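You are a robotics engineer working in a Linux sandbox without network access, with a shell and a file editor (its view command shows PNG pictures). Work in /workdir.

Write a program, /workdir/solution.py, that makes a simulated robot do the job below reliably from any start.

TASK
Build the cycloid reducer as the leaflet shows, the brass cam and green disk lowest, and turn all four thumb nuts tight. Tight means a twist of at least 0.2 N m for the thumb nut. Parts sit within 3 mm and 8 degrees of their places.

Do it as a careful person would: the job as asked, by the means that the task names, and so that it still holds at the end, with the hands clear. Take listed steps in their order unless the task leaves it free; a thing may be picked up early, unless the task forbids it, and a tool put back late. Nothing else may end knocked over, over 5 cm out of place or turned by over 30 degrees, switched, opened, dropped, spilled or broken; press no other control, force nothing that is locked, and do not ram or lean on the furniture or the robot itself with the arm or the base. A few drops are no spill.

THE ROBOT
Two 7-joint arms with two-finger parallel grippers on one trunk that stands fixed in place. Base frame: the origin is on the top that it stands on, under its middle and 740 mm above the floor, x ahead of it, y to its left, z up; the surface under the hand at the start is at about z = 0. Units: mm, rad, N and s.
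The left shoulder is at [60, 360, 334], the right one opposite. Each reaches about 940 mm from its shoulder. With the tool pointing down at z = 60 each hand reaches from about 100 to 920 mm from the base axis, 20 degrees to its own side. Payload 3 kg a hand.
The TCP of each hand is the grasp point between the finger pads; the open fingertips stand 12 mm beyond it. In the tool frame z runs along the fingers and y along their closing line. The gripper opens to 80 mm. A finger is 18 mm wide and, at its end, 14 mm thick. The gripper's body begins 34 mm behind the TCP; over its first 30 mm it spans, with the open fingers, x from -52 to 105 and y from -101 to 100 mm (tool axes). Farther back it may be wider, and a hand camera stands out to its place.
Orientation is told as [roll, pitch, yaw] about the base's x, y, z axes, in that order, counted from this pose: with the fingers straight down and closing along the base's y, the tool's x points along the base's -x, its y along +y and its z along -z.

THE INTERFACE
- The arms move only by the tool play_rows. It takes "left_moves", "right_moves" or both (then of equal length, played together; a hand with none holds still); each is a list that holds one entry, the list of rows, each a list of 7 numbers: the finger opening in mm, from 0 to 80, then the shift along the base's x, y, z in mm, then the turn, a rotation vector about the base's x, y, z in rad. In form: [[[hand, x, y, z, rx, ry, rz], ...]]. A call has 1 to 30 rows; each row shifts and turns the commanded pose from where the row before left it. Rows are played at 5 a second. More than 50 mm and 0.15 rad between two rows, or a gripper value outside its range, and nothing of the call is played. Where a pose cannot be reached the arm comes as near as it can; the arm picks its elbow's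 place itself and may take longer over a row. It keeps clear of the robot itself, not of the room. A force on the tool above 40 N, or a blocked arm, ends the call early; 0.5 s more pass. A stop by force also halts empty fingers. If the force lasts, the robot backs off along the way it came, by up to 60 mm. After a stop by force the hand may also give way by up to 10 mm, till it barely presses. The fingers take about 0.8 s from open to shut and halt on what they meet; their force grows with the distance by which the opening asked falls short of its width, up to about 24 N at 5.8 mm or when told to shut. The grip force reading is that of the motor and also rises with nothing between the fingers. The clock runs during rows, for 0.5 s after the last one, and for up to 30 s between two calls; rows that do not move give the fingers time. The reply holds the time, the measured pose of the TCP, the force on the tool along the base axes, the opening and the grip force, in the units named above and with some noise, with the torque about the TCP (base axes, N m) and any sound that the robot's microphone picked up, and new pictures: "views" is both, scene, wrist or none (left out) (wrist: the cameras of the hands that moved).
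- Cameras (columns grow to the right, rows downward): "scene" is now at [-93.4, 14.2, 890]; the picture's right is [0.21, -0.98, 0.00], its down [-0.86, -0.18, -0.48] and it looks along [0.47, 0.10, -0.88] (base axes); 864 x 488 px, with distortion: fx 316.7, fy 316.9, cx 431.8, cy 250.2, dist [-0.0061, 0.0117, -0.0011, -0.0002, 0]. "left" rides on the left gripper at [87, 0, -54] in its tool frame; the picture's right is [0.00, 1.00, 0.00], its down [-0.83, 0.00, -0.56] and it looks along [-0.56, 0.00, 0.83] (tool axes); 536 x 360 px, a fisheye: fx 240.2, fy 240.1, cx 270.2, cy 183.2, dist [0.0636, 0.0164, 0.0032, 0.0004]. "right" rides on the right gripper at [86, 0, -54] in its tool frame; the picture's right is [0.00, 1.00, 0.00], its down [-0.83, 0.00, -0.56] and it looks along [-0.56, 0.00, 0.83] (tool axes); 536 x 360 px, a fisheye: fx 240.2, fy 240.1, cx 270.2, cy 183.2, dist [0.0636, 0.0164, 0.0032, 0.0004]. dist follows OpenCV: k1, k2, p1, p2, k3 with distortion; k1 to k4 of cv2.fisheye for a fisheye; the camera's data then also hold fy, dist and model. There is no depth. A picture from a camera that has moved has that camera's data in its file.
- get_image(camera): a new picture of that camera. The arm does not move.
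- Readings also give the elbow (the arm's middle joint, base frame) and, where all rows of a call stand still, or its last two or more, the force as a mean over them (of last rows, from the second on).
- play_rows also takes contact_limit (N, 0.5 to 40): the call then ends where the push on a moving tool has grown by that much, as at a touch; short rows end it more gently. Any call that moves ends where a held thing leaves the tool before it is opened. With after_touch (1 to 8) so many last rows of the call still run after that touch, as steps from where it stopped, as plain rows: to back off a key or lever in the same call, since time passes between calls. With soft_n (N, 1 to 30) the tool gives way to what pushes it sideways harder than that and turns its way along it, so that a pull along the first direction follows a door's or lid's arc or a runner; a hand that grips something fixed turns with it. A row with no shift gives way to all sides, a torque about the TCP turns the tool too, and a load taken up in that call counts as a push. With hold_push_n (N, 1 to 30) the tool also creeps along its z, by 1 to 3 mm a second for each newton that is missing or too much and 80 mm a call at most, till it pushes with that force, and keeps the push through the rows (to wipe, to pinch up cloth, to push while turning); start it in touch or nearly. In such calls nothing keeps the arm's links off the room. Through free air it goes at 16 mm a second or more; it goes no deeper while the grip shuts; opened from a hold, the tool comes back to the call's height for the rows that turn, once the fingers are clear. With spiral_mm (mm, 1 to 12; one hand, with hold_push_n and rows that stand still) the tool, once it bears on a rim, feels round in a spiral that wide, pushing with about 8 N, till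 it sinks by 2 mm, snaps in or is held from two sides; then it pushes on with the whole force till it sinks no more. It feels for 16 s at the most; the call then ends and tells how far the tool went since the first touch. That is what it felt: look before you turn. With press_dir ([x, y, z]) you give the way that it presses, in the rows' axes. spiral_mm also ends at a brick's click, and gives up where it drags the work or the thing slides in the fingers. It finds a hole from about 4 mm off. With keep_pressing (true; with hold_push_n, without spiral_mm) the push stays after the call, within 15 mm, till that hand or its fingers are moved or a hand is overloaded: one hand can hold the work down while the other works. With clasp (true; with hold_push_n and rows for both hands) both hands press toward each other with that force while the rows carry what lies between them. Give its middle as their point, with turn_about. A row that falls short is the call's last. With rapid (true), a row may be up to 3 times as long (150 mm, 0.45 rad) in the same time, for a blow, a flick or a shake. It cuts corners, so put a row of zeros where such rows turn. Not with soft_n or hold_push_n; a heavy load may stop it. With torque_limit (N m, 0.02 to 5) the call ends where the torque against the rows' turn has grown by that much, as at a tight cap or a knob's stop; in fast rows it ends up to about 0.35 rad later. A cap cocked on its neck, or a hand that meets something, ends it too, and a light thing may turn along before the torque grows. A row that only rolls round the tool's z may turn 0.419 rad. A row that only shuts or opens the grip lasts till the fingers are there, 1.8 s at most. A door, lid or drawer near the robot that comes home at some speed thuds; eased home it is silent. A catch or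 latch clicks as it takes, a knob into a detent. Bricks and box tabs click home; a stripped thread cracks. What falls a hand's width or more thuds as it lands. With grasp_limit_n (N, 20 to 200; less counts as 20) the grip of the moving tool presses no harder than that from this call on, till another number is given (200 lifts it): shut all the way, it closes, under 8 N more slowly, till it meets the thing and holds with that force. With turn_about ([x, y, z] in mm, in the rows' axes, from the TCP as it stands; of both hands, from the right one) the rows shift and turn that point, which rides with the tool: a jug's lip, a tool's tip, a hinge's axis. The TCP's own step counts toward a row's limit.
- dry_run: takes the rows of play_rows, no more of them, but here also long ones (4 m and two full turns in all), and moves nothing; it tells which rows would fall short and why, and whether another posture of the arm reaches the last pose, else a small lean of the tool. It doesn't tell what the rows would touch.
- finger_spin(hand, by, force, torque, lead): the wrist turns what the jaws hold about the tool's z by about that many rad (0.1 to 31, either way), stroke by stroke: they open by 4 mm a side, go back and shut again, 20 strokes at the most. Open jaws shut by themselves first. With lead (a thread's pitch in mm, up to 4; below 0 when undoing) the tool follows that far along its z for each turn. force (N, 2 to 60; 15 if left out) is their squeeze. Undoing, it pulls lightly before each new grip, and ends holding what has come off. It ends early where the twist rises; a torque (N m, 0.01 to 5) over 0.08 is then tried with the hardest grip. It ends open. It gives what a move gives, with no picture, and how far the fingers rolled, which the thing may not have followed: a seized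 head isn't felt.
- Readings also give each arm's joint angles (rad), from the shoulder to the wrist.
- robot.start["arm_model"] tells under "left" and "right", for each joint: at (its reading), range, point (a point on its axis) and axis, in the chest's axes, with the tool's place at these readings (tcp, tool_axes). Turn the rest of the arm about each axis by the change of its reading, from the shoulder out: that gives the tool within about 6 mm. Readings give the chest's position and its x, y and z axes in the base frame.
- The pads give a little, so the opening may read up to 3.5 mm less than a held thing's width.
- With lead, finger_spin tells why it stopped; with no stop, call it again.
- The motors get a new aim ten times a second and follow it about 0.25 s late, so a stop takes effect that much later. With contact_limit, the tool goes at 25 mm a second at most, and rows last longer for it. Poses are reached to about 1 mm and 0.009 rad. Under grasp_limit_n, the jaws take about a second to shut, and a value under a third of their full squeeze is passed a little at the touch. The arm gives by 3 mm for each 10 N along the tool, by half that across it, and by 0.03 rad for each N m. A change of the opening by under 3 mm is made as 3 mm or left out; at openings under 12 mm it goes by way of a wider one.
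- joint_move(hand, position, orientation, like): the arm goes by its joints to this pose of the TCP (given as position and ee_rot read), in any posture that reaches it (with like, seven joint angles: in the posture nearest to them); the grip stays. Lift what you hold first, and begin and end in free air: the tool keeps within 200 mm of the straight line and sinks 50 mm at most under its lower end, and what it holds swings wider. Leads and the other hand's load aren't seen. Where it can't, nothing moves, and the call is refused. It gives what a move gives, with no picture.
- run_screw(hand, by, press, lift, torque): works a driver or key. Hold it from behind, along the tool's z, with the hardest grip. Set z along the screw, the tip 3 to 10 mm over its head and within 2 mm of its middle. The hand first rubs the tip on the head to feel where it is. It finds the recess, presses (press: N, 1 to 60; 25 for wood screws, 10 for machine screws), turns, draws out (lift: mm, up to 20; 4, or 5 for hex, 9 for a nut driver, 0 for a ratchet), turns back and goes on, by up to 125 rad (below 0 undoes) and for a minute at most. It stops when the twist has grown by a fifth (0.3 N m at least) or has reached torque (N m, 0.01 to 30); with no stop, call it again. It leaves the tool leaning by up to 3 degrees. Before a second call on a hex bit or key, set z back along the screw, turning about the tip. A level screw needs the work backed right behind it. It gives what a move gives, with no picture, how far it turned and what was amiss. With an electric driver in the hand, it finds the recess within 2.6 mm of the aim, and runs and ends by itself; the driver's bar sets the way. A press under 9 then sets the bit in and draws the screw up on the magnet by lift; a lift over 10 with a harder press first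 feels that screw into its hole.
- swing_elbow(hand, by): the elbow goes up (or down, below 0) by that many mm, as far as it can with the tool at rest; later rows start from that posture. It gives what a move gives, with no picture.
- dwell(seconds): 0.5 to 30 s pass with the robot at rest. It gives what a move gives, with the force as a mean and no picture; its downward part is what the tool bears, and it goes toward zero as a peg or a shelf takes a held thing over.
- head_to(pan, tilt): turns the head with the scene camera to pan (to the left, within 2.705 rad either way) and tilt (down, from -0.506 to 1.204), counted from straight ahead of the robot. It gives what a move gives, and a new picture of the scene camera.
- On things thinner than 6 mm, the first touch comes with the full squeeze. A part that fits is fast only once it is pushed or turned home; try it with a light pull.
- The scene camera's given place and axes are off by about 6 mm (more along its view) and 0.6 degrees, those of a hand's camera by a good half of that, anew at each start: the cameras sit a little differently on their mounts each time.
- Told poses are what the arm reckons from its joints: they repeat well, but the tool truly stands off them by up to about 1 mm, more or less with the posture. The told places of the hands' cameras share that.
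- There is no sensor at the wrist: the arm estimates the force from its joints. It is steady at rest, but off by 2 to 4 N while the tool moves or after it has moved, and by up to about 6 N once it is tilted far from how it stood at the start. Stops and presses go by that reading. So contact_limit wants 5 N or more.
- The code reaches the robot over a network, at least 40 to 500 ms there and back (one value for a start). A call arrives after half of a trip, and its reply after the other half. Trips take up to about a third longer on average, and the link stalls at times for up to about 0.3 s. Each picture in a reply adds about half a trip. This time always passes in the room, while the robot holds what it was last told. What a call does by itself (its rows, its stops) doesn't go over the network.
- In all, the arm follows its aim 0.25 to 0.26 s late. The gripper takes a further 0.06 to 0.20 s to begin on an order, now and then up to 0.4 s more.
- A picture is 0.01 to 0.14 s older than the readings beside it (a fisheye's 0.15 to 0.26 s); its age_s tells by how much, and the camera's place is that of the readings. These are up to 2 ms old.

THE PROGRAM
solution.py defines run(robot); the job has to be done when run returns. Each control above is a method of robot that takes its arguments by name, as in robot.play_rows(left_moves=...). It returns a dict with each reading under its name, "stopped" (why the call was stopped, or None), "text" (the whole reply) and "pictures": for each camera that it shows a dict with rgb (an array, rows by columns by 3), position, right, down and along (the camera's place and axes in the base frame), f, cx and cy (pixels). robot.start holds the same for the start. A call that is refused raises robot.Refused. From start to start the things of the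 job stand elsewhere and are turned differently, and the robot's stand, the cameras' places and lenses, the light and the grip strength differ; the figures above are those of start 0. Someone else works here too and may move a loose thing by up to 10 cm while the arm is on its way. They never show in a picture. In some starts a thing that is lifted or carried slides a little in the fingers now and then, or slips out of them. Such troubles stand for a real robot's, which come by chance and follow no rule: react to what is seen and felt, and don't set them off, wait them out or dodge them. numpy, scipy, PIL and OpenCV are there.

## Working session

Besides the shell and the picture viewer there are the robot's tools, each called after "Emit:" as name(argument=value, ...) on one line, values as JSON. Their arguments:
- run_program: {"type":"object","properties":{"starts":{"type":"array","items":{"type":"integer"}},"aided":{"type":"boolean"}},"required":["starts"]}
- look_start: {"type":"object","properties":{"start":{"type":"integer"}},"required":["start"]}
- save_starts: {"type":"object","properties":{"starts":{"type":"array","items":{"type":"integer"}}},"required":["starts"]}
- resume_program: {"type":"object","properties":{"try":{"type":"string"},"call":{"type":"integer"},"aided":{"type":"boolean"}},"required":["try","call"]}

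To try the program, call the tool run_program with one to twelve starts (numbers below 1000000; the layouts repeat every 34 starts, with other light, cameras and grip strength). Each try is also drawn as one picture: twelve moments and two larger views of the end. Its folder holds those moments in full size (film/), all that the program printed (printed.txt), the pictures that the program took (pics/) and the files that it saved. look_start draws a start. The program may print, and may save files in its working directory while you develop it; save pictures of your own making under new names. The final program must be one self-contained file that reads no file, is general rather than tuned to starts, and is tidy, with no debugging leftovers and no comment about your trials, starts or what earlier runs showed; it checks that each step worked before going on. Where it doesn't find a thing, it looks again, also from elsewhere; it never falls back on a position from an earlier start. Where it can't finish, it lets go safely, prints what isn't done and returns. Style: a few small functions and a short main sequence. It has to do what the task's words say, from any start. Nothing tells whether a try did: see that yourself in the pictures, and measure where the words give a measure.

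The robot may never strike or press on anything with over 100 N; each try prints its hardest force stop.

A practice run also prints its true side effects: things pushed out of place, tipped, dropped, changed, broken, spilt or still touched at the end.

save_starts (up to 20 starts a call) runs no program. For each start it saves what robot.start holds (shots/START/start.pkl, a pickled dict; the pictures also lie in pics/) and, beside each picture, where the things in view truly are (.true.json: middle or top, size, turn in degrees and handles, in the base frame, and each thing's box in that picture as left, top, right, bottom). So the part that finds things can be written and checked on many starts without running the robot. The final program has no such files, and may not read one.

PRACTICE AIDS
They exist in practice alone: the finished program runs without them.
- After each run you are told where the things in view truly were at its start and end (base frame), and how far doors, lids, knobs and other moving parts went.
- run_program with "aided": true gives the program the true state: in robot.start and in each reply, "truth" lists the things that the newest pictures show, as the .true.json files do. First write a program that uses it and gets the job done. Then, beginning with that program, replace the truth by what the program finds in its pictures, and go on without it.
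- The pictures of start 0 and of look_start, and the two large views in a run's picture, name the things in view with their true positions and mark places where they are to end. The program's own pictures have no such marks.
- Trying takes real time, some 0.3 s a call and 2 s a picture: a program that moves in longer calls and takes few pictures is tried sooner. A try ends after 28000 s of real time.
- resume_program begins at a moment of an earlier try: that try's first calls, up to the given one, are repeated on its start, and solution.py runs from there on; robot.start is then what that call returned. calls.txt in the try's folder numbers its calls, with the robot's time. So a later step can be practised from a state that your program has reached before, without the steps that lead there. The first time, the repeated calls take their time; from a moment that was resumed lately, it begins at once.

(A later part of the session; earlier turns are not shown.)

Emit:
run_program(starts=[2,36,1,4,8,10,14,19,23,30], aided=true)

```text
start 2: the program ran to its end; ended at 1832 s after 764 calls; force stops 0; side effects: none; picture: runs/050_start2/film.png
truly, at the start (base frame, mm): ring roller middle [206.0, -112.0, 11.0], turned -51.0 degrees; ring roller middle [515.0, -252.0, 11.0], turned 6.0 degrees; ring roller middle [398.0, -613.0, 11.0], turned 72.0 degrees; ring roller middle [198.0, -550.0, 11.0], turned 176.0 degrees; ring roller middle [475.0, -179.0, 11.0], turned 150.0 degrees; ring roller middle [258.0, -282.0, 11.0], turned 90.0 degrees; ring roller middle [159.0, -195.0, 11.0], turned -61.0 degrees; ring roller middle [169.0, -318.0, 11.0], turned -133.0 degrees; brass cam middle [126.0, -65.0, 5.0], turned 53.0 degrees; lobed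 disk middle [134.0, 167.0, 4.0], turned 136.0 degrees; steel cam middle [84.0, -11.0, 5.0], turned 99.0 degrees; lobed disk middle [393.0, 271.0, 4.0], turned 37.0 degrees; output flange middle [472.0, -68.0, 25.0], turned 50.0 degrees; ball bearing middle [429.0, -361.0, 6.0], turned 6.0 degrees; spider cover middle [461.0, 102.0, 4.0], turned -96.0 degrees; thumb nut middle [412.0, -298.0, 6.0], turned 14.0 degrees
truly, at the end (base frame, mm): ring roller middle [310.0, -206.0, 89.0], turned -153.0 degrees; ring roller middle [350.0, -110.0, 89.0], turned 39.0 degrees; ring roller middle [350.0, -190.0, 89.0], turned -170.0 degrees; ring roller middle [271.0, -190.0, 89.0], turned -106.0 degrees; ring roller middle [310.0, -94.0, 89.0], turned -166.0 degrees; ring roller middle [254.0, -150.0, 89.0], turned -125.0 degrees; ring roller middle [366.0, -150.0, 89.0], turned -140.0 degrees; ring roller middle [169.0, -318.0, 11.0], turned -133.0 degrees; brass cam middle [126.0, -65.0, 5.0], turned 53.0 degrees; lobed disk middle [134.0, 167.0, 4.0], turned 136.0 degrees; steel cam middle [84.0, -11.0, 5.0], turned 99.0 degrees; lobed disk middle [393.0, 271.0, 4.0], turned 37.0 degrees; output flange middle [472.0, -68.0, 25.0], turned 50.0 degrees; ball bearing middle [429.0, -361.0, 6.0], turned 6.0 degrees; spider cover middle [319.0, 90.0, 4.0], turned -90.0 degrees; thumb nut middle [412.0, -298.0, 6.0], turned 14.0 degrees
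Trying again: the roller cannot be reached from here.
solution.py:74: RuntimeWarning: invalid value encountered in divide
  return vector / norm(vector)
Trying again: the roller cannot be reached from here.
Trying again: the roller cannot be reached from here.
Trying again: the left hand did not get to its place.
Trying again: the roller cannot be reached from here.
Trying again: the left hand did not get to its place.
Trying again: the roller cannot be reached from here.
Trying again: the roller cannot be reached from here.
Not done: the roller cannot be reached. Still to fit: roller, brass cam, green disk, steel cam, yellow disk, flange, bearing, cover, nut, nut, nut, nut. No nut is tight yet.
calls 764 cpu 766

start 36: the program ran to its end; ended at 2412 s after 936 calls; force stops 0; side effects: none; picture: runs/050_start36/film.png
truly, at the start (base frame, mm): ring roller middle [206.0, -112.0, 11.0], turned -51.0 degrees; ring roller middle [515.0, -252.0, 11.0], turned 6.0 degrees; ring roller middle [398.0, -613.0, 11.0], turned 72.0 degrees; ring roller middle [198.0, -550.0, 11.0], turned 176.0 degrees; ring roller middle [475.0, -179.0, 11.0], turned 150.0 degrees; ring roller middle [258.0, -282.0, 11.0], turned 90.0 degrees; ring roller middle [159.0, -195.0, 11.0], turned -61.0 degrees; ring roller middle [169.0, -318.0, 11.0], turned -133.0 degrees; brass cam middle [126.0, -65.0, 5.0], turned 53.0 degrees; lobed disk middle [134.0, 167.0, 4.0], turned 136.0 degrees; lobed disk middle [393.0, 271.0, 4.0], turned 37.0 degrees; output flange middle [472.0, -68.0, 25.0], turned 50.0 degrees; ball bearing middle [429.0, -361.0, 6.0], turned 6.0 degrees; spider cover middle [461.0, 102.0, 4.0], turned -96.0 degrees; thumb nut middle [412.0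, -298.0, 6.0], turned 14.0 degrees; thumb nut middle [467.0, -241.0, 6.0], turned -102.0 degrees
truly, at the end (base frame, mm): ring roller middle [310.0, -206.0, 89.0], turned -153.0 degrees; ring roller middle [350.0, -110.0, 89.0], turned 39.0 degrees; ring roller middle [270.0, -190.0, 89.0], turned -106.0 degrees; ring roller middle [310.0, -94.0, 89.0], turned -171.0 degrees; ring roller middle [254.0, -150.0, 89.0], turned -127.0 degrees; ring roller middle [366.0, -150.0, 89.0], turned -130.0 degrees; lobed disk middle [308.0, -153.0, 82.0], turned 15.0 degrees; lobed disk middle [308.0, -147.0, 91.0], turned 167.0 degrees; output flange middle [310.0, -151.0, 105.0], turned 64.0 degrees; ball bearing middle [310.0, -151.0, 108.0], turned 9.0 degrees; spider cover middle [311.0, -150.0, 107.0], turned 90.0 degrees; thumb nut middle [367.0, -93.0, 117.0], turned 27.0 degrees; thumb nut middle [367.0, -207.0, 117.0], turned -97.0 degrees; thumb nut middle [253.0, -93.0, 117.0], turned 45.0 degrees; thumb nut middle [253.0, -207.0, 117.0], turned -11.0 degrees
Trying again: the left hand did not get to its place.
Trying again: the roller cannot be reached from here.
Trying again: the left hand did not get to its place.
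Trying again: the roller cannot be reached from here.
The reducer is built and tight.
calls 936 cpu 413

start 1: the program ran to its end; ended at 1286 s after 488 calls; force stops 0; side effects: none; picture: runs/050_start1/film.png
truly, at the start (base frame, mm): ring roller middle [396.0, 163.0, 11.0], turned 131.0 degrees; ring roller middle [40.0, -171.0, 11.0], turned 140.0 degrees; ring roller middle [435.0, -19.0, 11.0], turned -141.0 degrees; ring roller middle [49.0, 62.0, 11.0], turned 137.0 degrees; ring roller middle [425.0, 31.0, 11.0], turned 14.0 degrees; ring roller middle [263.0, 119.0, 19.0], turned -37.0 degrees; ring roller middle [152.0, 90.0, 11.0], turned -100.0 degrees; ring roller middle [191.0, -232.0, 11.0], turned 100.0 degrees; brass cam middle [260.0, 540.0, 5.0], turned -61.0 degrees; lobed disk middle [30.0, 558.0, 4.0], turned 3.0 degrees; steel cam middle [319.0, 411.0, 5.0], turned -14.0 degrees; lobed disk middle [423.0, 422.0, 4.0], turned -174.0 degrees; output flange middle [351.0, -10.0, 25.0], turned 75.0 degrees; ball bearing middle [460.0, -205.0, 6.0], turned 143.0 degrees; spider cover middle [410.0, 262.0, 4.0], turned 177.0 degrees; thumb nut middle [74.0, -93.0, 6.0], turned 20.0 degrees
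truly, at the end (base frame, mm): ring roller middle [396.0, 163.0, 11.0], turned 131.0 degrees; ring roller middle [40.0, -171.0, 11.0], turned 140.0 degrees; ring roller middle [435.0, -19.0, 11.0], turned -141.0 degrees; ring roller middle [49.0, 62.0, 11.0], turned 137.0 degrees; ring roller middle [495.0, 37.0, 11.0], turned 13.0 degrees; ring roller middle [263.0, 119.0, 19.0], turned -37.0 degrees; ring roller middle [152.0, 90.0, 11.0], turned -100.0 degrees; ring roller middle [191.0, -232.0, 11.0], turned 100.0 degrees; brass cam middle [260.0, 540.0, 5.0], turned -61.0 degrees; lobed disk middle [30.0, 558.0, 4.0], turned 3.0 degrees; steel cam middle [319.0, 411.0, 5.0], turned -14.0 degrees; lobed disk middle [423.0, 422.0, 4.0], turned -174.0 degrees; output flange middle [277.0, 52.0, 25.0], turned -78.0 degrees; ball bearing middle [420.0, 80.0, 6.0], turned -165.0 degrees; spider cover middle [410.0, 262.0, 4.0], turned 177.0 degrees; thumb nut middle [74.0, -93.0, 6.0], turned 20.0 degrees
flange STUCK Stuck('the flange was not found')
bearing upright True
flange STUCK StopIteration()
calls 488 cpu 347

start 4: the program ran to its end; ended at 751 s after 279 calls; force stops 0; side effects: none; picture: runs/050_start4/film.png
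truly, at the start (base frame, mm): ring roller middle [401.0, -164.0, 11.0], turned -122.0 degrees; ring roller middle [417.0, 18.0, 11.0], turned 136.0 degrees; ring roller middle [282.0, -313.0, 11.0], turned 122.0 degrees; ring roller middle [373.0, -363.0, 11.0], turned 125.0 degrees; ring roller middle [491.0, 21.0, 11.0], turned 132.0 degrees; ring roller middle [470.0, -254.0, 11.0], turned -8.0 degrees; ring roller middle [296.0, 221.0, 11.0], turned -121.0 degrees; brass cam middle [88.0, 188.0, 5.0], turned 170.0 degrees; lobed disk middle [390.0, 258.0, 4.0], turned -83.0 degrees; steel cam middle [69.0, 64.0, 5.0], turned -5.0 degrees; lobed disk middle [272.0, 575.0, 4.0], turned 154.0 degrees; output flange middle [461.0, 116.0, 25.0], turned -112.0 degrees; ball bearing middle [402.0, -71.0, 6.0], turned -80.0 degrees; spider cover middle [511.0, 451.0, 4.0], turned 163.0 degrees; thumb nut middle [477.0, -65.0, 6.0], turned -166.0 degrees; thumb nut middle [415.0, -288.0, 6.0], turned -147.0 degrees
truly, at the end (base frame, mm): ring roller middle [401.0, -164.0, 11.0], turned -122.0 degrees; ring roller middle [417.0, 18.0, 11.0], turned 136.0 degrees; ring roller middle [282.0, -313.0, 11.0], turned 122.0 degrees; ring roller middle [373.0, -363.0, 11.0], turned 125.0 degrees; ring roller middle [491.0, 21.0, 11.0], turned 132.0 degrees; ring roller middle [470.0, -254.0, 11.0], turned -8.0 degrees; ring roller middle [296.0, 221.0, 11.0], turned -121.0 degrees; ring roller middle [74.0, 18.0, 11.0], turned 40.0 degrees; brass cam middle [88.0, 188.0, 5.0], turned 170.0 degrees; lobed disk middle [390.0, 258.0, 4.0], turned -83.0 degrees; steel cam middle [69.0, 64.0, 5.0], turned -5.0 degrees; lobed disk middle [272.0, 575.0, 4.0], turned 154.0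 degrees; output flange middle [492.0, -200.0, 25.0], turned -139.0 degrees; ball bearing middle [402.0, -71.0, 6.0], turned -80.0 degrees; spider cover middle [511.0, 451.0, 4.0], turned 163.0 degrees; thumb nut middle [477.0, -65.0, 6.0], turned -166.0 degrees
flange upright True
nut upright True
Trying again: the flange is not as it was.
flange upright True
calls 279 cpu 202

start 8: the program ran to its end; ended at 2382 s after 778 calls; force stops 0; side effects: none; picture: runs/050_start8/film.png
truly, at the start (base frame, mm): ring roller middle [530.0, -245.0, 11.0], turned -122.0 degrees; ring roller middle [217.0, -83.0, 11.0], turned 158.0 degrees; ring roller middle [262.0, -204.0, 17.0], turned 12.0 degrees; ring roller middle [284.0, -530.0, 11.0], turned 103.0 degrees; ring roller middle [513.0, -136.0, 11.0], turned 82.0 degrees; ring roller middle [166.0, -52.0, 11.0], turned -34.0 degrees; ring roller middle [180.0, -371.0, 11.0], turned 104.0 degrees; ring roller middle [408.0, -60.0, 11.0], turned 76.0 degrees; brass cam middle [107.0, 25.0, 5.0], turned 116.0 degrees; lobed disk middle [265.0, 319.0, 4.0], turned -97.0 degrees; steel cam middle [566.0, 235.0, 5.0], turned 18.0 degrees; lobed disk middle [77.0, 178.0, 4.0], turned 89.0 degrees; output flange middle [432.0, -298.0, 25.0], turned -148.0 degrees; ball bearing middle [476.0, -43.0, 6.0], turned -83.0 degrees; spider cover middle [351.0, 147.0, 4.0], turned 121.0 degrees; thumb nut middle [568.0, -306.0, 6.0], turned 33.0 degrees
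truly, at the end (base frame, mm): ring roller middle [270.0, -10.0, 89.0], turned -65.0 degrees; ring roller middle [349.0, -10.0, 89.0], turned 13.0 degrees; ring roller middle [254.0, -50.0, 89.0], turned 11.0 degrees; ring roller middle [271.0, -90.0, 89.0], turned -156.0 degrees; ring roller middle [366.0, -50.0, 89.0], turned 4.0 degrees; ring roller middle [310.0, 6.0, 89.0], turned -135.0 degrees; ring roller middle [350.0, -89.0, 89.0], turned 104.0 degrees; ring roller middle [310.0, -106.0, 89.0], turned 24.0 degrees; lobed disk middle [311.0, -51.0, 82.0], turned -141.0 degrees; lobed disk middle [309.0, -48.0, 91.0], turned -141.0 degrees; output flange middle [310.0, -49.0, 105.0], turned -90.0 degrees; ball bearing middle [311.0, -49.0, 108.0], turned -139.0 degrees; spider cover middle [311.0, -49.0, 107.0], turned 90.0 degrees; thumb nut middle [253.0, 7.0, 117.0], turned 75.0 degrees; thumb nut middle [367.0, -107.0, 117.0], turned -102.0 degrees; thumb nut middle [367.0, 7.0, 117.0], turned 60.0 degrees
Trying again: the roller was missed.
The reducer is built and tight.
calls 778 cpu 211

start 10: the program ran to its end; ended at 1421 s after 489 calls; force stops 0; side effects: none; picture: runs/050_start10/film.png
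truly, at the start (base frame, mm): ring roller middle [123.0, 13.0, 11.0], turned 51.0 degrees; ring roller middle [188.0, -361.0, 9.0], turned -56.0 degrees; ring roller middle [426.0, -233.0, 11.0], turned 57.0 degrees; ring roller middle [145.0, -31.0, 11.0], turned -100.0 degrees; ring roller middle [359.0, -54.0, 11.0], turned -134.0 degrees; ring roller middle [134.0, -87.0, 11.0], turned 121.0 degrees; ring roller middle [94.0, -177.0, 11.0], turned -156.0 degrees; ring roller middle [524.0, -489.0, 11.0], turned -159.0 degrees; brass cam middle [391.0, 184.0, 5.0], turned -19.0 degrees; lobed disk middle [214.0, 220.0, 4.0], turned 53.0 degrees; steel cam middle [431.0, -45.0, 5.0], turned 109.0 degrees; lobed disk middle [169.0, 496.0, 4.0], turned -42.0 degrees; output flange middle [384.0, 41.0, 25.0], turned -162.0 degrees; ball bearing middle [389.0, -376.0, 6.0], turned 3.0 degrees; spider cover middle [434.0, 306.0, 4.0], turned -95.0 degrees; thumb nut middle [84.0, -126.0, 6.0], turned 3.0 degrees
truly, at the end (base frame, mm): ring roller middle [123.0, 13.0, 11.0], turned 51.0 degrees; ring roller middle [188.0, -361.0, 9.0], turned -56.0 degrees; ring roller middle [426.0, -233.0, 11.0], turned 57.0 degrees; ring roller middle [145.0, -31.0, 11.0], turned -100.0 degrees; ring roller middle [359.0, -54.0, 11.0], turned -134.0 degrees; ring roller middle [134.0, -87.0, 11.0], turned 121.0 degrees; ring roller middle [94.0, -177.0, 11.0], turned -156.0 degrees; ring roller middle [524.0, -489.0, 11.0], turned -159.0 degrees; brass cam middle [391.0, 184.0, 5.0], turned -19.0 degrees; lobed disk middle [214.0, 220.0, 4.0], turned 53.0 degrees; steel cam middle [431.0, -45.0, 5.0], turned 109.0 degrees; output flange middle [424.0, 64.0, 25.0], turned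 -92.0 degrees; ball bearing middle [457.0, -340.0, 6.0], turned 4.0 degrees; spider cover middle [434.0, 306.0, 4.0], turned -95.0 degrees; thumb nut middle [84.0, -126.0, 6.0], turned 3.0 degrees; thumb nut middle [373.0, -220.0, 6.0], turned 115.0 degrees
Trying again: the flange is not as it was.
flange upright False
bearing STUCK Failed('the bearing is not as it was')
Trying again: the flange is not as it was.
Trying again: the flange is not as it was.
flange upright True
calls 489 cpu 495

start 14: the program ran to its end; ended at 647 s after 269 calls; force stops 0; side effects: none; picture: runs/050_start14/film.png
truly, at the start (base frame, mm): ring roller middle [368.0, -200.0, 11.0], turned 170.0 degrees; ring roller middle [294.0, -390.0, 17.0], turned -71.0 degrees; ring roller middle [363.0, -161.0, 11.0], turned -170.0 degrees; ring roller middle [113.0, -189.0, 11.0], turned 11.0 degrees; ring roller middle [301.0, -564.0, 11.0], turned -132.0 degrees; ring roller middle [515.0, -106.0, 11.0], turned 155.0 degrees; ring roller middle [375.0, -419.0, 11.0], turned 155.0 degrees; ring roller middle [268.0, -342.0, 17.0], turned -88.0 degrees; brass cam middle [464.0, -32.0, 5.0], turned -18.0 degrees; lobed disk middle [309.0, 171.0, 4.0], turned -95.0 degrees; steel cam middle [435.0, -102.0, 5.0], turned 67.0 degrees; lobed disk middle [157.0, 223.0, 4.0], turned 49.0 degrees; output flange middle [490.0, -204.0, 25.0], turned -140.0 degrees; ball bearing middle [530.0, -326.0, 6.0], turned -70.0 degrees; spider cover middle [467.0, 90.0, 4.0], turned -8.0 degrees; thumb nut middle [160.0, -453.0, 6.0], turned 155.0 degrees
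truly, at the end (base frame, mm): ring roller middle [368.0, -200.0, 11.0], turned 170.0 degrees; ring roller middle [294.0, -390.0, 17.0], turned -71.0 degrees; ring roller middle [363.0, -161.0, 11.0], turned -170.0 degrees; ring roller middle [113.0, -189.0, 11.0], turned 11.0 degrees; ring roller middle [301.0, -564.0, 11.0], turned -132.0 degrees; ring roller middle [515.0, -106.0, 11.0], turned 155.0 degrees; ring roller middle [375.0, -419.0, 11.0], turned 155.0 degrees; ring roller middle [268.0, -342.0, 17.0], turned -88.0 degrees; brass cam middle [199.0, 89.0, 5.0], turned -88.0 degrees; lobed disk middle [309.0, 171.0, 4.0], turned -95.0 degrees; steel cam middle [435.0, -102.0, 5.0], turned 67.0 degrees; lobed disk middle [157.0, 223.0, 4.0], turned 49.0 degrees; output flange middle [409.0, 255.0, 25.0], turned -32.0 degrees; ball bearing middle [530.0, -326.0, 6.0], turned -70.0 degrees; spider cover middle [467.0, 90.0, 4.0], turned -8.0 degrees; thumb nut middle [160.0, -453.0, 6.0], turned 155.0 degrees
flange upright True
brass cam upright True
flange upright True
calls 269 cpu 156

start 19: the program ran to its end; ended at 1807 s after 673 calls; force stops 0; side effects: none; picture: runs/050_start19/film.png
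truly, at the start (base frame, mm): ring roller middle [369.0, -94.0, 11.0], turned 123.0 degrees; ring roller middle [192.0, 82.0, 11.0], turned -69.0 degrees; ring roller middle [274.0, -366.0, 11.0], turned 24.0 degrees; ring roller middle [464.0, -401.0, 11.0], turned 2.0 degrees; ring roller middle [497.0, 16.0, 11.0], turned -50.0 degrees; ring roller middle [145.0, -70.0, 11.0], turned 37.0 degrees; ring roller middle [473.0, -263.0, 11.0], turned 42.0 degrees; ring roller middle [194.0, -73.0, 11.0], turned -99.0 degrees; brass cam middle [162.0, 221.0, 5.0], turned 155.0 degrees; lobed disk middle [288.0, 254.0, 4.0], turned -47.0 degrees; steel cam middle [190.0, 36.0, 5.0], turned 166.0 degrees; lobed disk middle [250.0, 525.0, 4.0], turned 174.0 degrees; output flange middle [443.0, -73.0, 25.0], turned 176.0 degrees; ball bearing middle [642.0, -380.0, 6.0], turned 8.0 degrees; spider cover middle [464.0, 288.0, 4.0], turned -104.0 degrees; thumb nut middle [93.0, -210.0, 6.0], turned -67.0 degrees
truly, at the end (base frame, mm): ring roller middle [369.0, -94.0, 11.0], turned 123.0 degrees; ring roller middle [192.0, 82.0, 11.0], turned -69.0 degrees; ring roller middle [274.0, -366.0, 11.0], turned 24.0 degrees; ring roller middle [464.0, -401.0, 11.0], turned 2.0 degrees; ring roller middle [497.0, 16.0, 11.0], turned -50.0 degrees; ring roller middle [145.0, -70.0, 11.0], turned 37.0 degrees; ring roller middle [473.0, -263.0, 11.0], turned 42.0 degrees; ring roller middle [194.0, -73.0, 11.0], turned -99.0 degrees; brass cam middle [426.0, -278.0, 5.0], turned -151.0 degrees; lobed disk middle [288.0, 254.0, 4.0], turned -47.0 degrees; steel cam middle [190.0, 36.0, 5.0], turned 166.0 degrees; lobed disk middle [250.0, 525.0, 4.0], turned 174.0 degrees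; output flange middle [456.0, -75.0, 25.0], turned -140.0 degrees; ball bearing middle [642.0, -380.0, 6.0], turned 8.0 degrees; spider cover middle [464.0, 288.0, 4.0], turned -104.0 degrees; thumb nut middle [93.0, -210.0, 6.0], turned -67.0 degrees
flange upright True
brass cam upright True
Trying again: the flange is not as it was.
Trying again: the flange is not as it was.
flange upright False
calls 673 cpu 597

start 23: the program ran to its end; ended at 951 s after 390 calls; force stops 0; side effects: none; picture: runs/050_start23/film.png
truly, at the start (base frame, mm): ring roller middle [120.0, -21.0, 11.0], turned 142.0 degrees; ring roller middle [459.0, 154.0, 11.0], turned 22.0 degrees; ring roller middle [208.0, -3.0, 11.0], turned -82.0 degrees; ring roller middle [305.0, -427.0, 11.0], turned 74.0 degrees; ring roller middle [391.0, -201.0, 11.0], turned 1.0 degrees; ring roller middle [522.0, -40.0, 11.0], turned -3.0 degrees; ring roller middle [351.0, -150.0, 11.0], turned 18.0 degrees; ring roller middle [449.0, -341.0, 11.0], turned 84.0 degrees; brass cam middle [367.0, 240.0, 5.0], turned -103.0 degrees; lobed disk middle [209.0, 248.0, 4.0], turned 71.0 degrees; steel cam middle [514.0, 107.0, 5.0], turned 83.0 degrees; lobed disk middle [221.0, 470.0, 4.0], turned -59.0 degrees; output flange middle [425.0, -140.0, 25.0], turned -90.0 degrees; ball bearing middle [411.0, -261.0, 6.0], turned -117.0 degrees; spider cover middle [450.0, -13.0, 4.0], turned -175.0 degrees; thumb nut middle [551.0, -285.0, 6.0], turned -60.0 degrees
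truly, at the end (base frame, mm): ring roller middle [120.0, -21.0, 11.0], turned 142.0 degrees; ring roller middle [459.0, 154.0, 11.0], turned 22.0 degrees; ring roller middle [208.0, -3.0, 11.0], turned -82.0 degrees; ring roller middle [305.0, -427.0, 11.0], turned 74.0 degrees; ring roller middle [391.0, -201.0, 11.0], turned 1.0 degrees; ring roller middle [522.0, -40.0, 11.0], turned -3.0 degrees; ring roller middle [351.0, -150.0, 11.0], turned 18.0 degrees; ring roller middle [449.0, -341.0, 11.0], turned 84.0 degrees; brass cam middle [367.0, 240.0, 5.0], turned -103.0 degrees; lobed disk middle [209.0, 248.0, 4.0], turned 71.0 degrees; steel cam middle [514.0, 107.0, 5.0], turned 83.0 degrees; lobed disk middle [221.0, 470.0, 4.0], turned -59.0 degrees; output flange middle [457.0, 308.0, 25.0], turned -76.0 degrees; ball bearing middle [464.0, -160.0, 6.0], turned 124.0 degrees; spider cover middle [450.0, -13.0, 4.0], turned -175.0 degrees; thumb nut middle [551.0, -285.0, 6.0], turned -60.0 degrees
Trying again: the flange is not as it was.
flange upright True
bearing upright True
flange upright True
calls 390 cpu 302

start 30: the program ran to its end; ended at 394 s after 188 calls; force stops 0; side effects: none; picture: runs/050_start30/film.png
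truly, at the start (base frame, mm): ring roller middle [182.0, 51.0, 11.0], turned -92.0 degrees; ring roller middle [420.0, -106.0, 11.0], turned -169.0 degrees; ring roller middle [140.0, 5.0, 11.0], turned 44.0 degrees; ring roller middle [494.0, -158.0, 11.0], turned -94.0 degrees; ring roller middle [383.0, -269.0, 11.0], turned -84.0 degrees; ring roller middle [486.0, -314.0, 11.0], turned 44.0 degrees; ring roller middle [438.0, -285.0, 11.0], turned -145.0 degrees; ring roller middle [487.0, -105.0, 11.0], turned 27.0 degrees; brass cam middle [180.0, -84.0, 5.0], turned 127.0 degrees; lobed disk middle [153.0, 175.0, 4.0], turned -40.0 degrees; steel cam middle [448.0, 117.0, 5.0], turned -160.0 degrees; lobed disk middle [242.0, 451.0, 4.0], turned 6.0 degrees; output flange middle [461.0, -18.0, 25.0], turned -87.0 degrees; ball bearing middle [562.0, -248.0, 6.0], turned -19.0 degrees; spider cover middle [412.0, 402.0, 4.0], turned 103.0 degrees; thumb nut middle [456.0, -228.0, 6.0], turned 110.0 degrees
truly, at the end (base frame, mm): ring roller middle [182.0, 51.0, 11.0], turned -92.0 degrees; ring roller middle [479.0, 50.0, 11.0], turned -92.0 degrees; ring roller middle [140.0, 5.0, 11.0], turned 44.0 degrees; ring roller middle [494.0, -158.0, 11.0], turned -94.0 degrees; ring roller middle [383.0, -269.0, 11.0], turned -84.0 degrees; ring roller middle [486.0, -314.0, 11.0], turned 44.0 degrees; ring roller middle [438.0, -285.0, 11.0], turned -145.0 degrees; ring roller middle [380.0, 210.0, 11.0], turned 5.0 degrees; brass cam middle [180.0, -84.0, 5.0], turned 127.0 degrees; lobed disk middle [153.0, 175.0, 4.0], turned -40.0 degrees; steel cam middle [448.0, 117.0, 5.0], turned -160.0 degrees; lobed disk middle [242.0, 451.0, 4.0], turned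 6.0 degrees; output flange middle [387.0, -86.0, 29.0], turned 106.0 degrees; ball bearing middle [562.0, -248.0, 6.0], turned -19.0 degrees; spider cover middle [412.0, 402.0, 4.0], turned 103.0 degrees; thumb nut middle [456.0, -228.0, 6.0], turned 110.0 degrees
flange STUCK Failed('the flange is not quite where it was')
nut upright True
Trying again: the flange cannot be reached from here.
flange STUCK Stuck('the flange cannot be reached')
calls 188 cpu 126
```

```bash
cd /workdir; cat dev/f.sh; grep -n "> install\|> grasp\|> put_aside\|!!\|FAILED\|TRUTH" runs/050_start2/log.txt | tail -42 | cut -c1-260; echo; grep -n "> install\|> grasp\|> put_aside\|!!\|FAILED" runs/050_start36/log.txt | sed -n 15,45p | cut -c1-260
```

```text
#!/bin/bash
# f.sh RUN START -> filtered log
grep -v "pic \|confirm<discover" /workdir/runs/$1_start$2/log.txt | sed 's/  */ /g;s/l changed by as much as was asked; the commanded pose now lies on the row.s line, as far along as the tool got/TOUCH/;s/ol passed its limit at/HIT/;s/(the readings are from after the stop); the commanded pose is now the measured one//;s/2 (\w* hand): it sank and bears again.*/SANK/' | cut -c1-${W:-190}
180:  > grasp right roller [ 199.1 -550.    -0. ] tilt 0.00 grip [0] polar [237.2 -53.8  22.8 -47.4   1.2  28.6] call 219
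201:  > install ROLLER call 241
206:  > grasp right roller [ 398.1 -614.1    0. ] tilt 0.00 grip [0] polar [422.8 -36.9  20.    3.2  -0.   -0. ] call 248
226:  > install ROLLER call 269
249:  > grasp left cover [ 460.6  101.1    0. ] tilt 0.00 grip [0] polar [ 525.6  -30.3   15.6 -111.3   -5.8   13.1] call 297
262:  > put_aside tilt 0.00 call 314
267:  > install ROLLER call 322
287:!! Trying again: the roller cannot be reached from here.
288:  > install ROLLER call 343
310:  > grasp left cover [ 320.    90.3    0. ] tilt 0.00 grip [0] polar [366.5 -37.8  15.6 -40.6 -14.3  -1.1] call 370
323:  > put_aside tilt 0.00 call 387
328:  > install ROLLER call 395
349:!! Trying again: the roller cannot be reached from here.
350:  > install ROLLER call 417
373:  > grasp left cover [ 320.    90.3    0. ] tilt 0.00 grip [0] polar [386.9 -38.3  13.7 -62.3  -0.    0. ] call 446
387:  > put_aside tilt 0.01 call 464
392:  > install ROLLER call 472
414:!! Trying again: the roller cannot be reached from here.
415:  > install ROLLER call 495
439:  > grasp left cover [ 320.    90.3    0. ] tilt 0.00 grip [0] polar [401.6 -39.2  15.6 -78.6 -11.9   7.9] call 525
452:    move FAILED <rake l [ 284.7 -407.1  142.2] F [-0.8 -1.2  1.2] w 17.3 el 49  [0.977, 1.044, 0.487, 1.063, -0.34, 0.997, -1.719]
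453:!! Trying again: the left hand did not get to its place.
454:  > install ROLLER call 542
455:  > put_aside tilt 0.00 call 542
458:  > install ROLLER call 549
478:!! Trying again: the roller cannot be reached from here.
479:  > install ROLLER call 570
503:  > grasp left cover [ 320.    90.3    0. ] tilt 0.00 grip [0] polar [ 421.3  -42.5   13.7 -108.8   -0.     0. ] call 600
517:  > put_aside tilt 0.00 call 618
520:    move FAILED <follow l [ 366.4   89.1   32.7] F [-1.  -1.3 -0.1] w 17.6 el 105  [-0.056, 0.438, 0.599, 2.583, -0.909, 0.307, -1.756]
521:!! Trying again: the left hand did not get to its place.
522:  > install ROLLER call 623
523:  > put_aside tilt 0.00 call 623
527:  > install ROLLER call 631
548:!! Trying again: the roller cannot be reached from here.
549:  > install ROLLER call 652
573:  > grasp left cover [ 320.    90.3    0. ] tilt 0.00 grip [0] polar [ 427.9  -45.1   15.6 -128.3   -1.7   14.2] call 682
586:  > put_aside tilt 0.00 call 699
591:  > install ROLLER call 707
613:!! Trying again: the roller cannot be reached from here.
614:  > install ROLLER call 730
640:!! Not done: the roller cannot be reached. Still to fit: roller, brass cam, green disk, steel cam, yellow disk, flange, bearing, cover, nut, nut, nut, nut. No nut is tight yet.

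210:  > install ROLLER call 254
235:  > grasp left cover [460.8 100.3  -0. ] tilt 0.00 grip [0] polar [456.4 -26.9  15.5 -24.7 -13.5  -4.9] call 284
249:    move FAILED <rake l [ 268.9 -414.6  140.4] F [ 0.   1.  -0.2] w 17.5 el 52  [0.979, 1.087, 0.545, 1.009, -0.387, 1.037, -1.695]
250:!! Trying again: the left hand did not get to its place.
251:  > install ROLLER call 302
252:  > put_aside tilt 0.00 call 302
254:  > install ROLLER call 308
277:!! Trying again: the roller cannot be reached from here.
278:  > install ROLLER call 332
301:  > grasp left cover [ 320.    89.5    0. ] tilt 0.00 grip [0] polar [367.2 -37.9  15.6 -40.5 -14.3  -1.1] call 360
314:    move FAILED <rake l [ 276.4 -404.1  160.6] F [-1.3  1.6 -0.6] w 17.6 el 56  [0.979, 0.899, 0.431, 1.304, -0.38, 0.759, -1.655]
315:!! Trying again: the left hand did not get to its place.
316:  > install ROLLER call 377
317:  > put_aside tilt 0.01 call 377
321:  > install ROLLER call 385
343:!! Trying again: the roller cannot be reached from here.
344:  > install ROLLER call 408
369:  > grasp left cover [ 320.    89.5    0. ] tilt 0.00 grip [0] polar [387.6 -38.4  13.7 -62.3  -0.    0. ] call 439
384:  > put_aside tilt 0.01 call 458
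389:  > install ROLLER call 466
390:  > grasp left roller [ 201.4 -282.7   -0. ] tilt 0.00 grip [0] polar [658.1 -77.5  21.8 -46.3 -14.3   0.3] call 468
409:  > install BRASS CAM call 488
410:  > grasp left brass cam [126. -67.   0.] tilt 0.00 grip [0] polar [432.1 -81.2  14.5 130.4   0.   -0. ] call 490
433:  > install GREEN DISK call 511
436:  > grasp right green disk [132.3 166.6  -0.1] tilt 0.00 grip [0] polar [512.   84.8  16.9  -6.7   0.    0. ] call 516
448:  > put_aside tilt 0.00 call 527
451:  > install GREEN DISK call 534
453:  > grasp left green disk [ 480.   129.5    0. ] tilt 0.00 grip [0] polar [497.4 -25.9  17.    7.   -0.    0. ] call 538
473:  > install STEEL CAM call 559
476:  > grasp left steel cam [ 84.4 -11.7   0. ] tilt 0.00 grip [0] polar [372.8 -85.8  17.  128.8 -51.3   5.5] call 562
489:  > put_aside tilt 0.05 call 573
```

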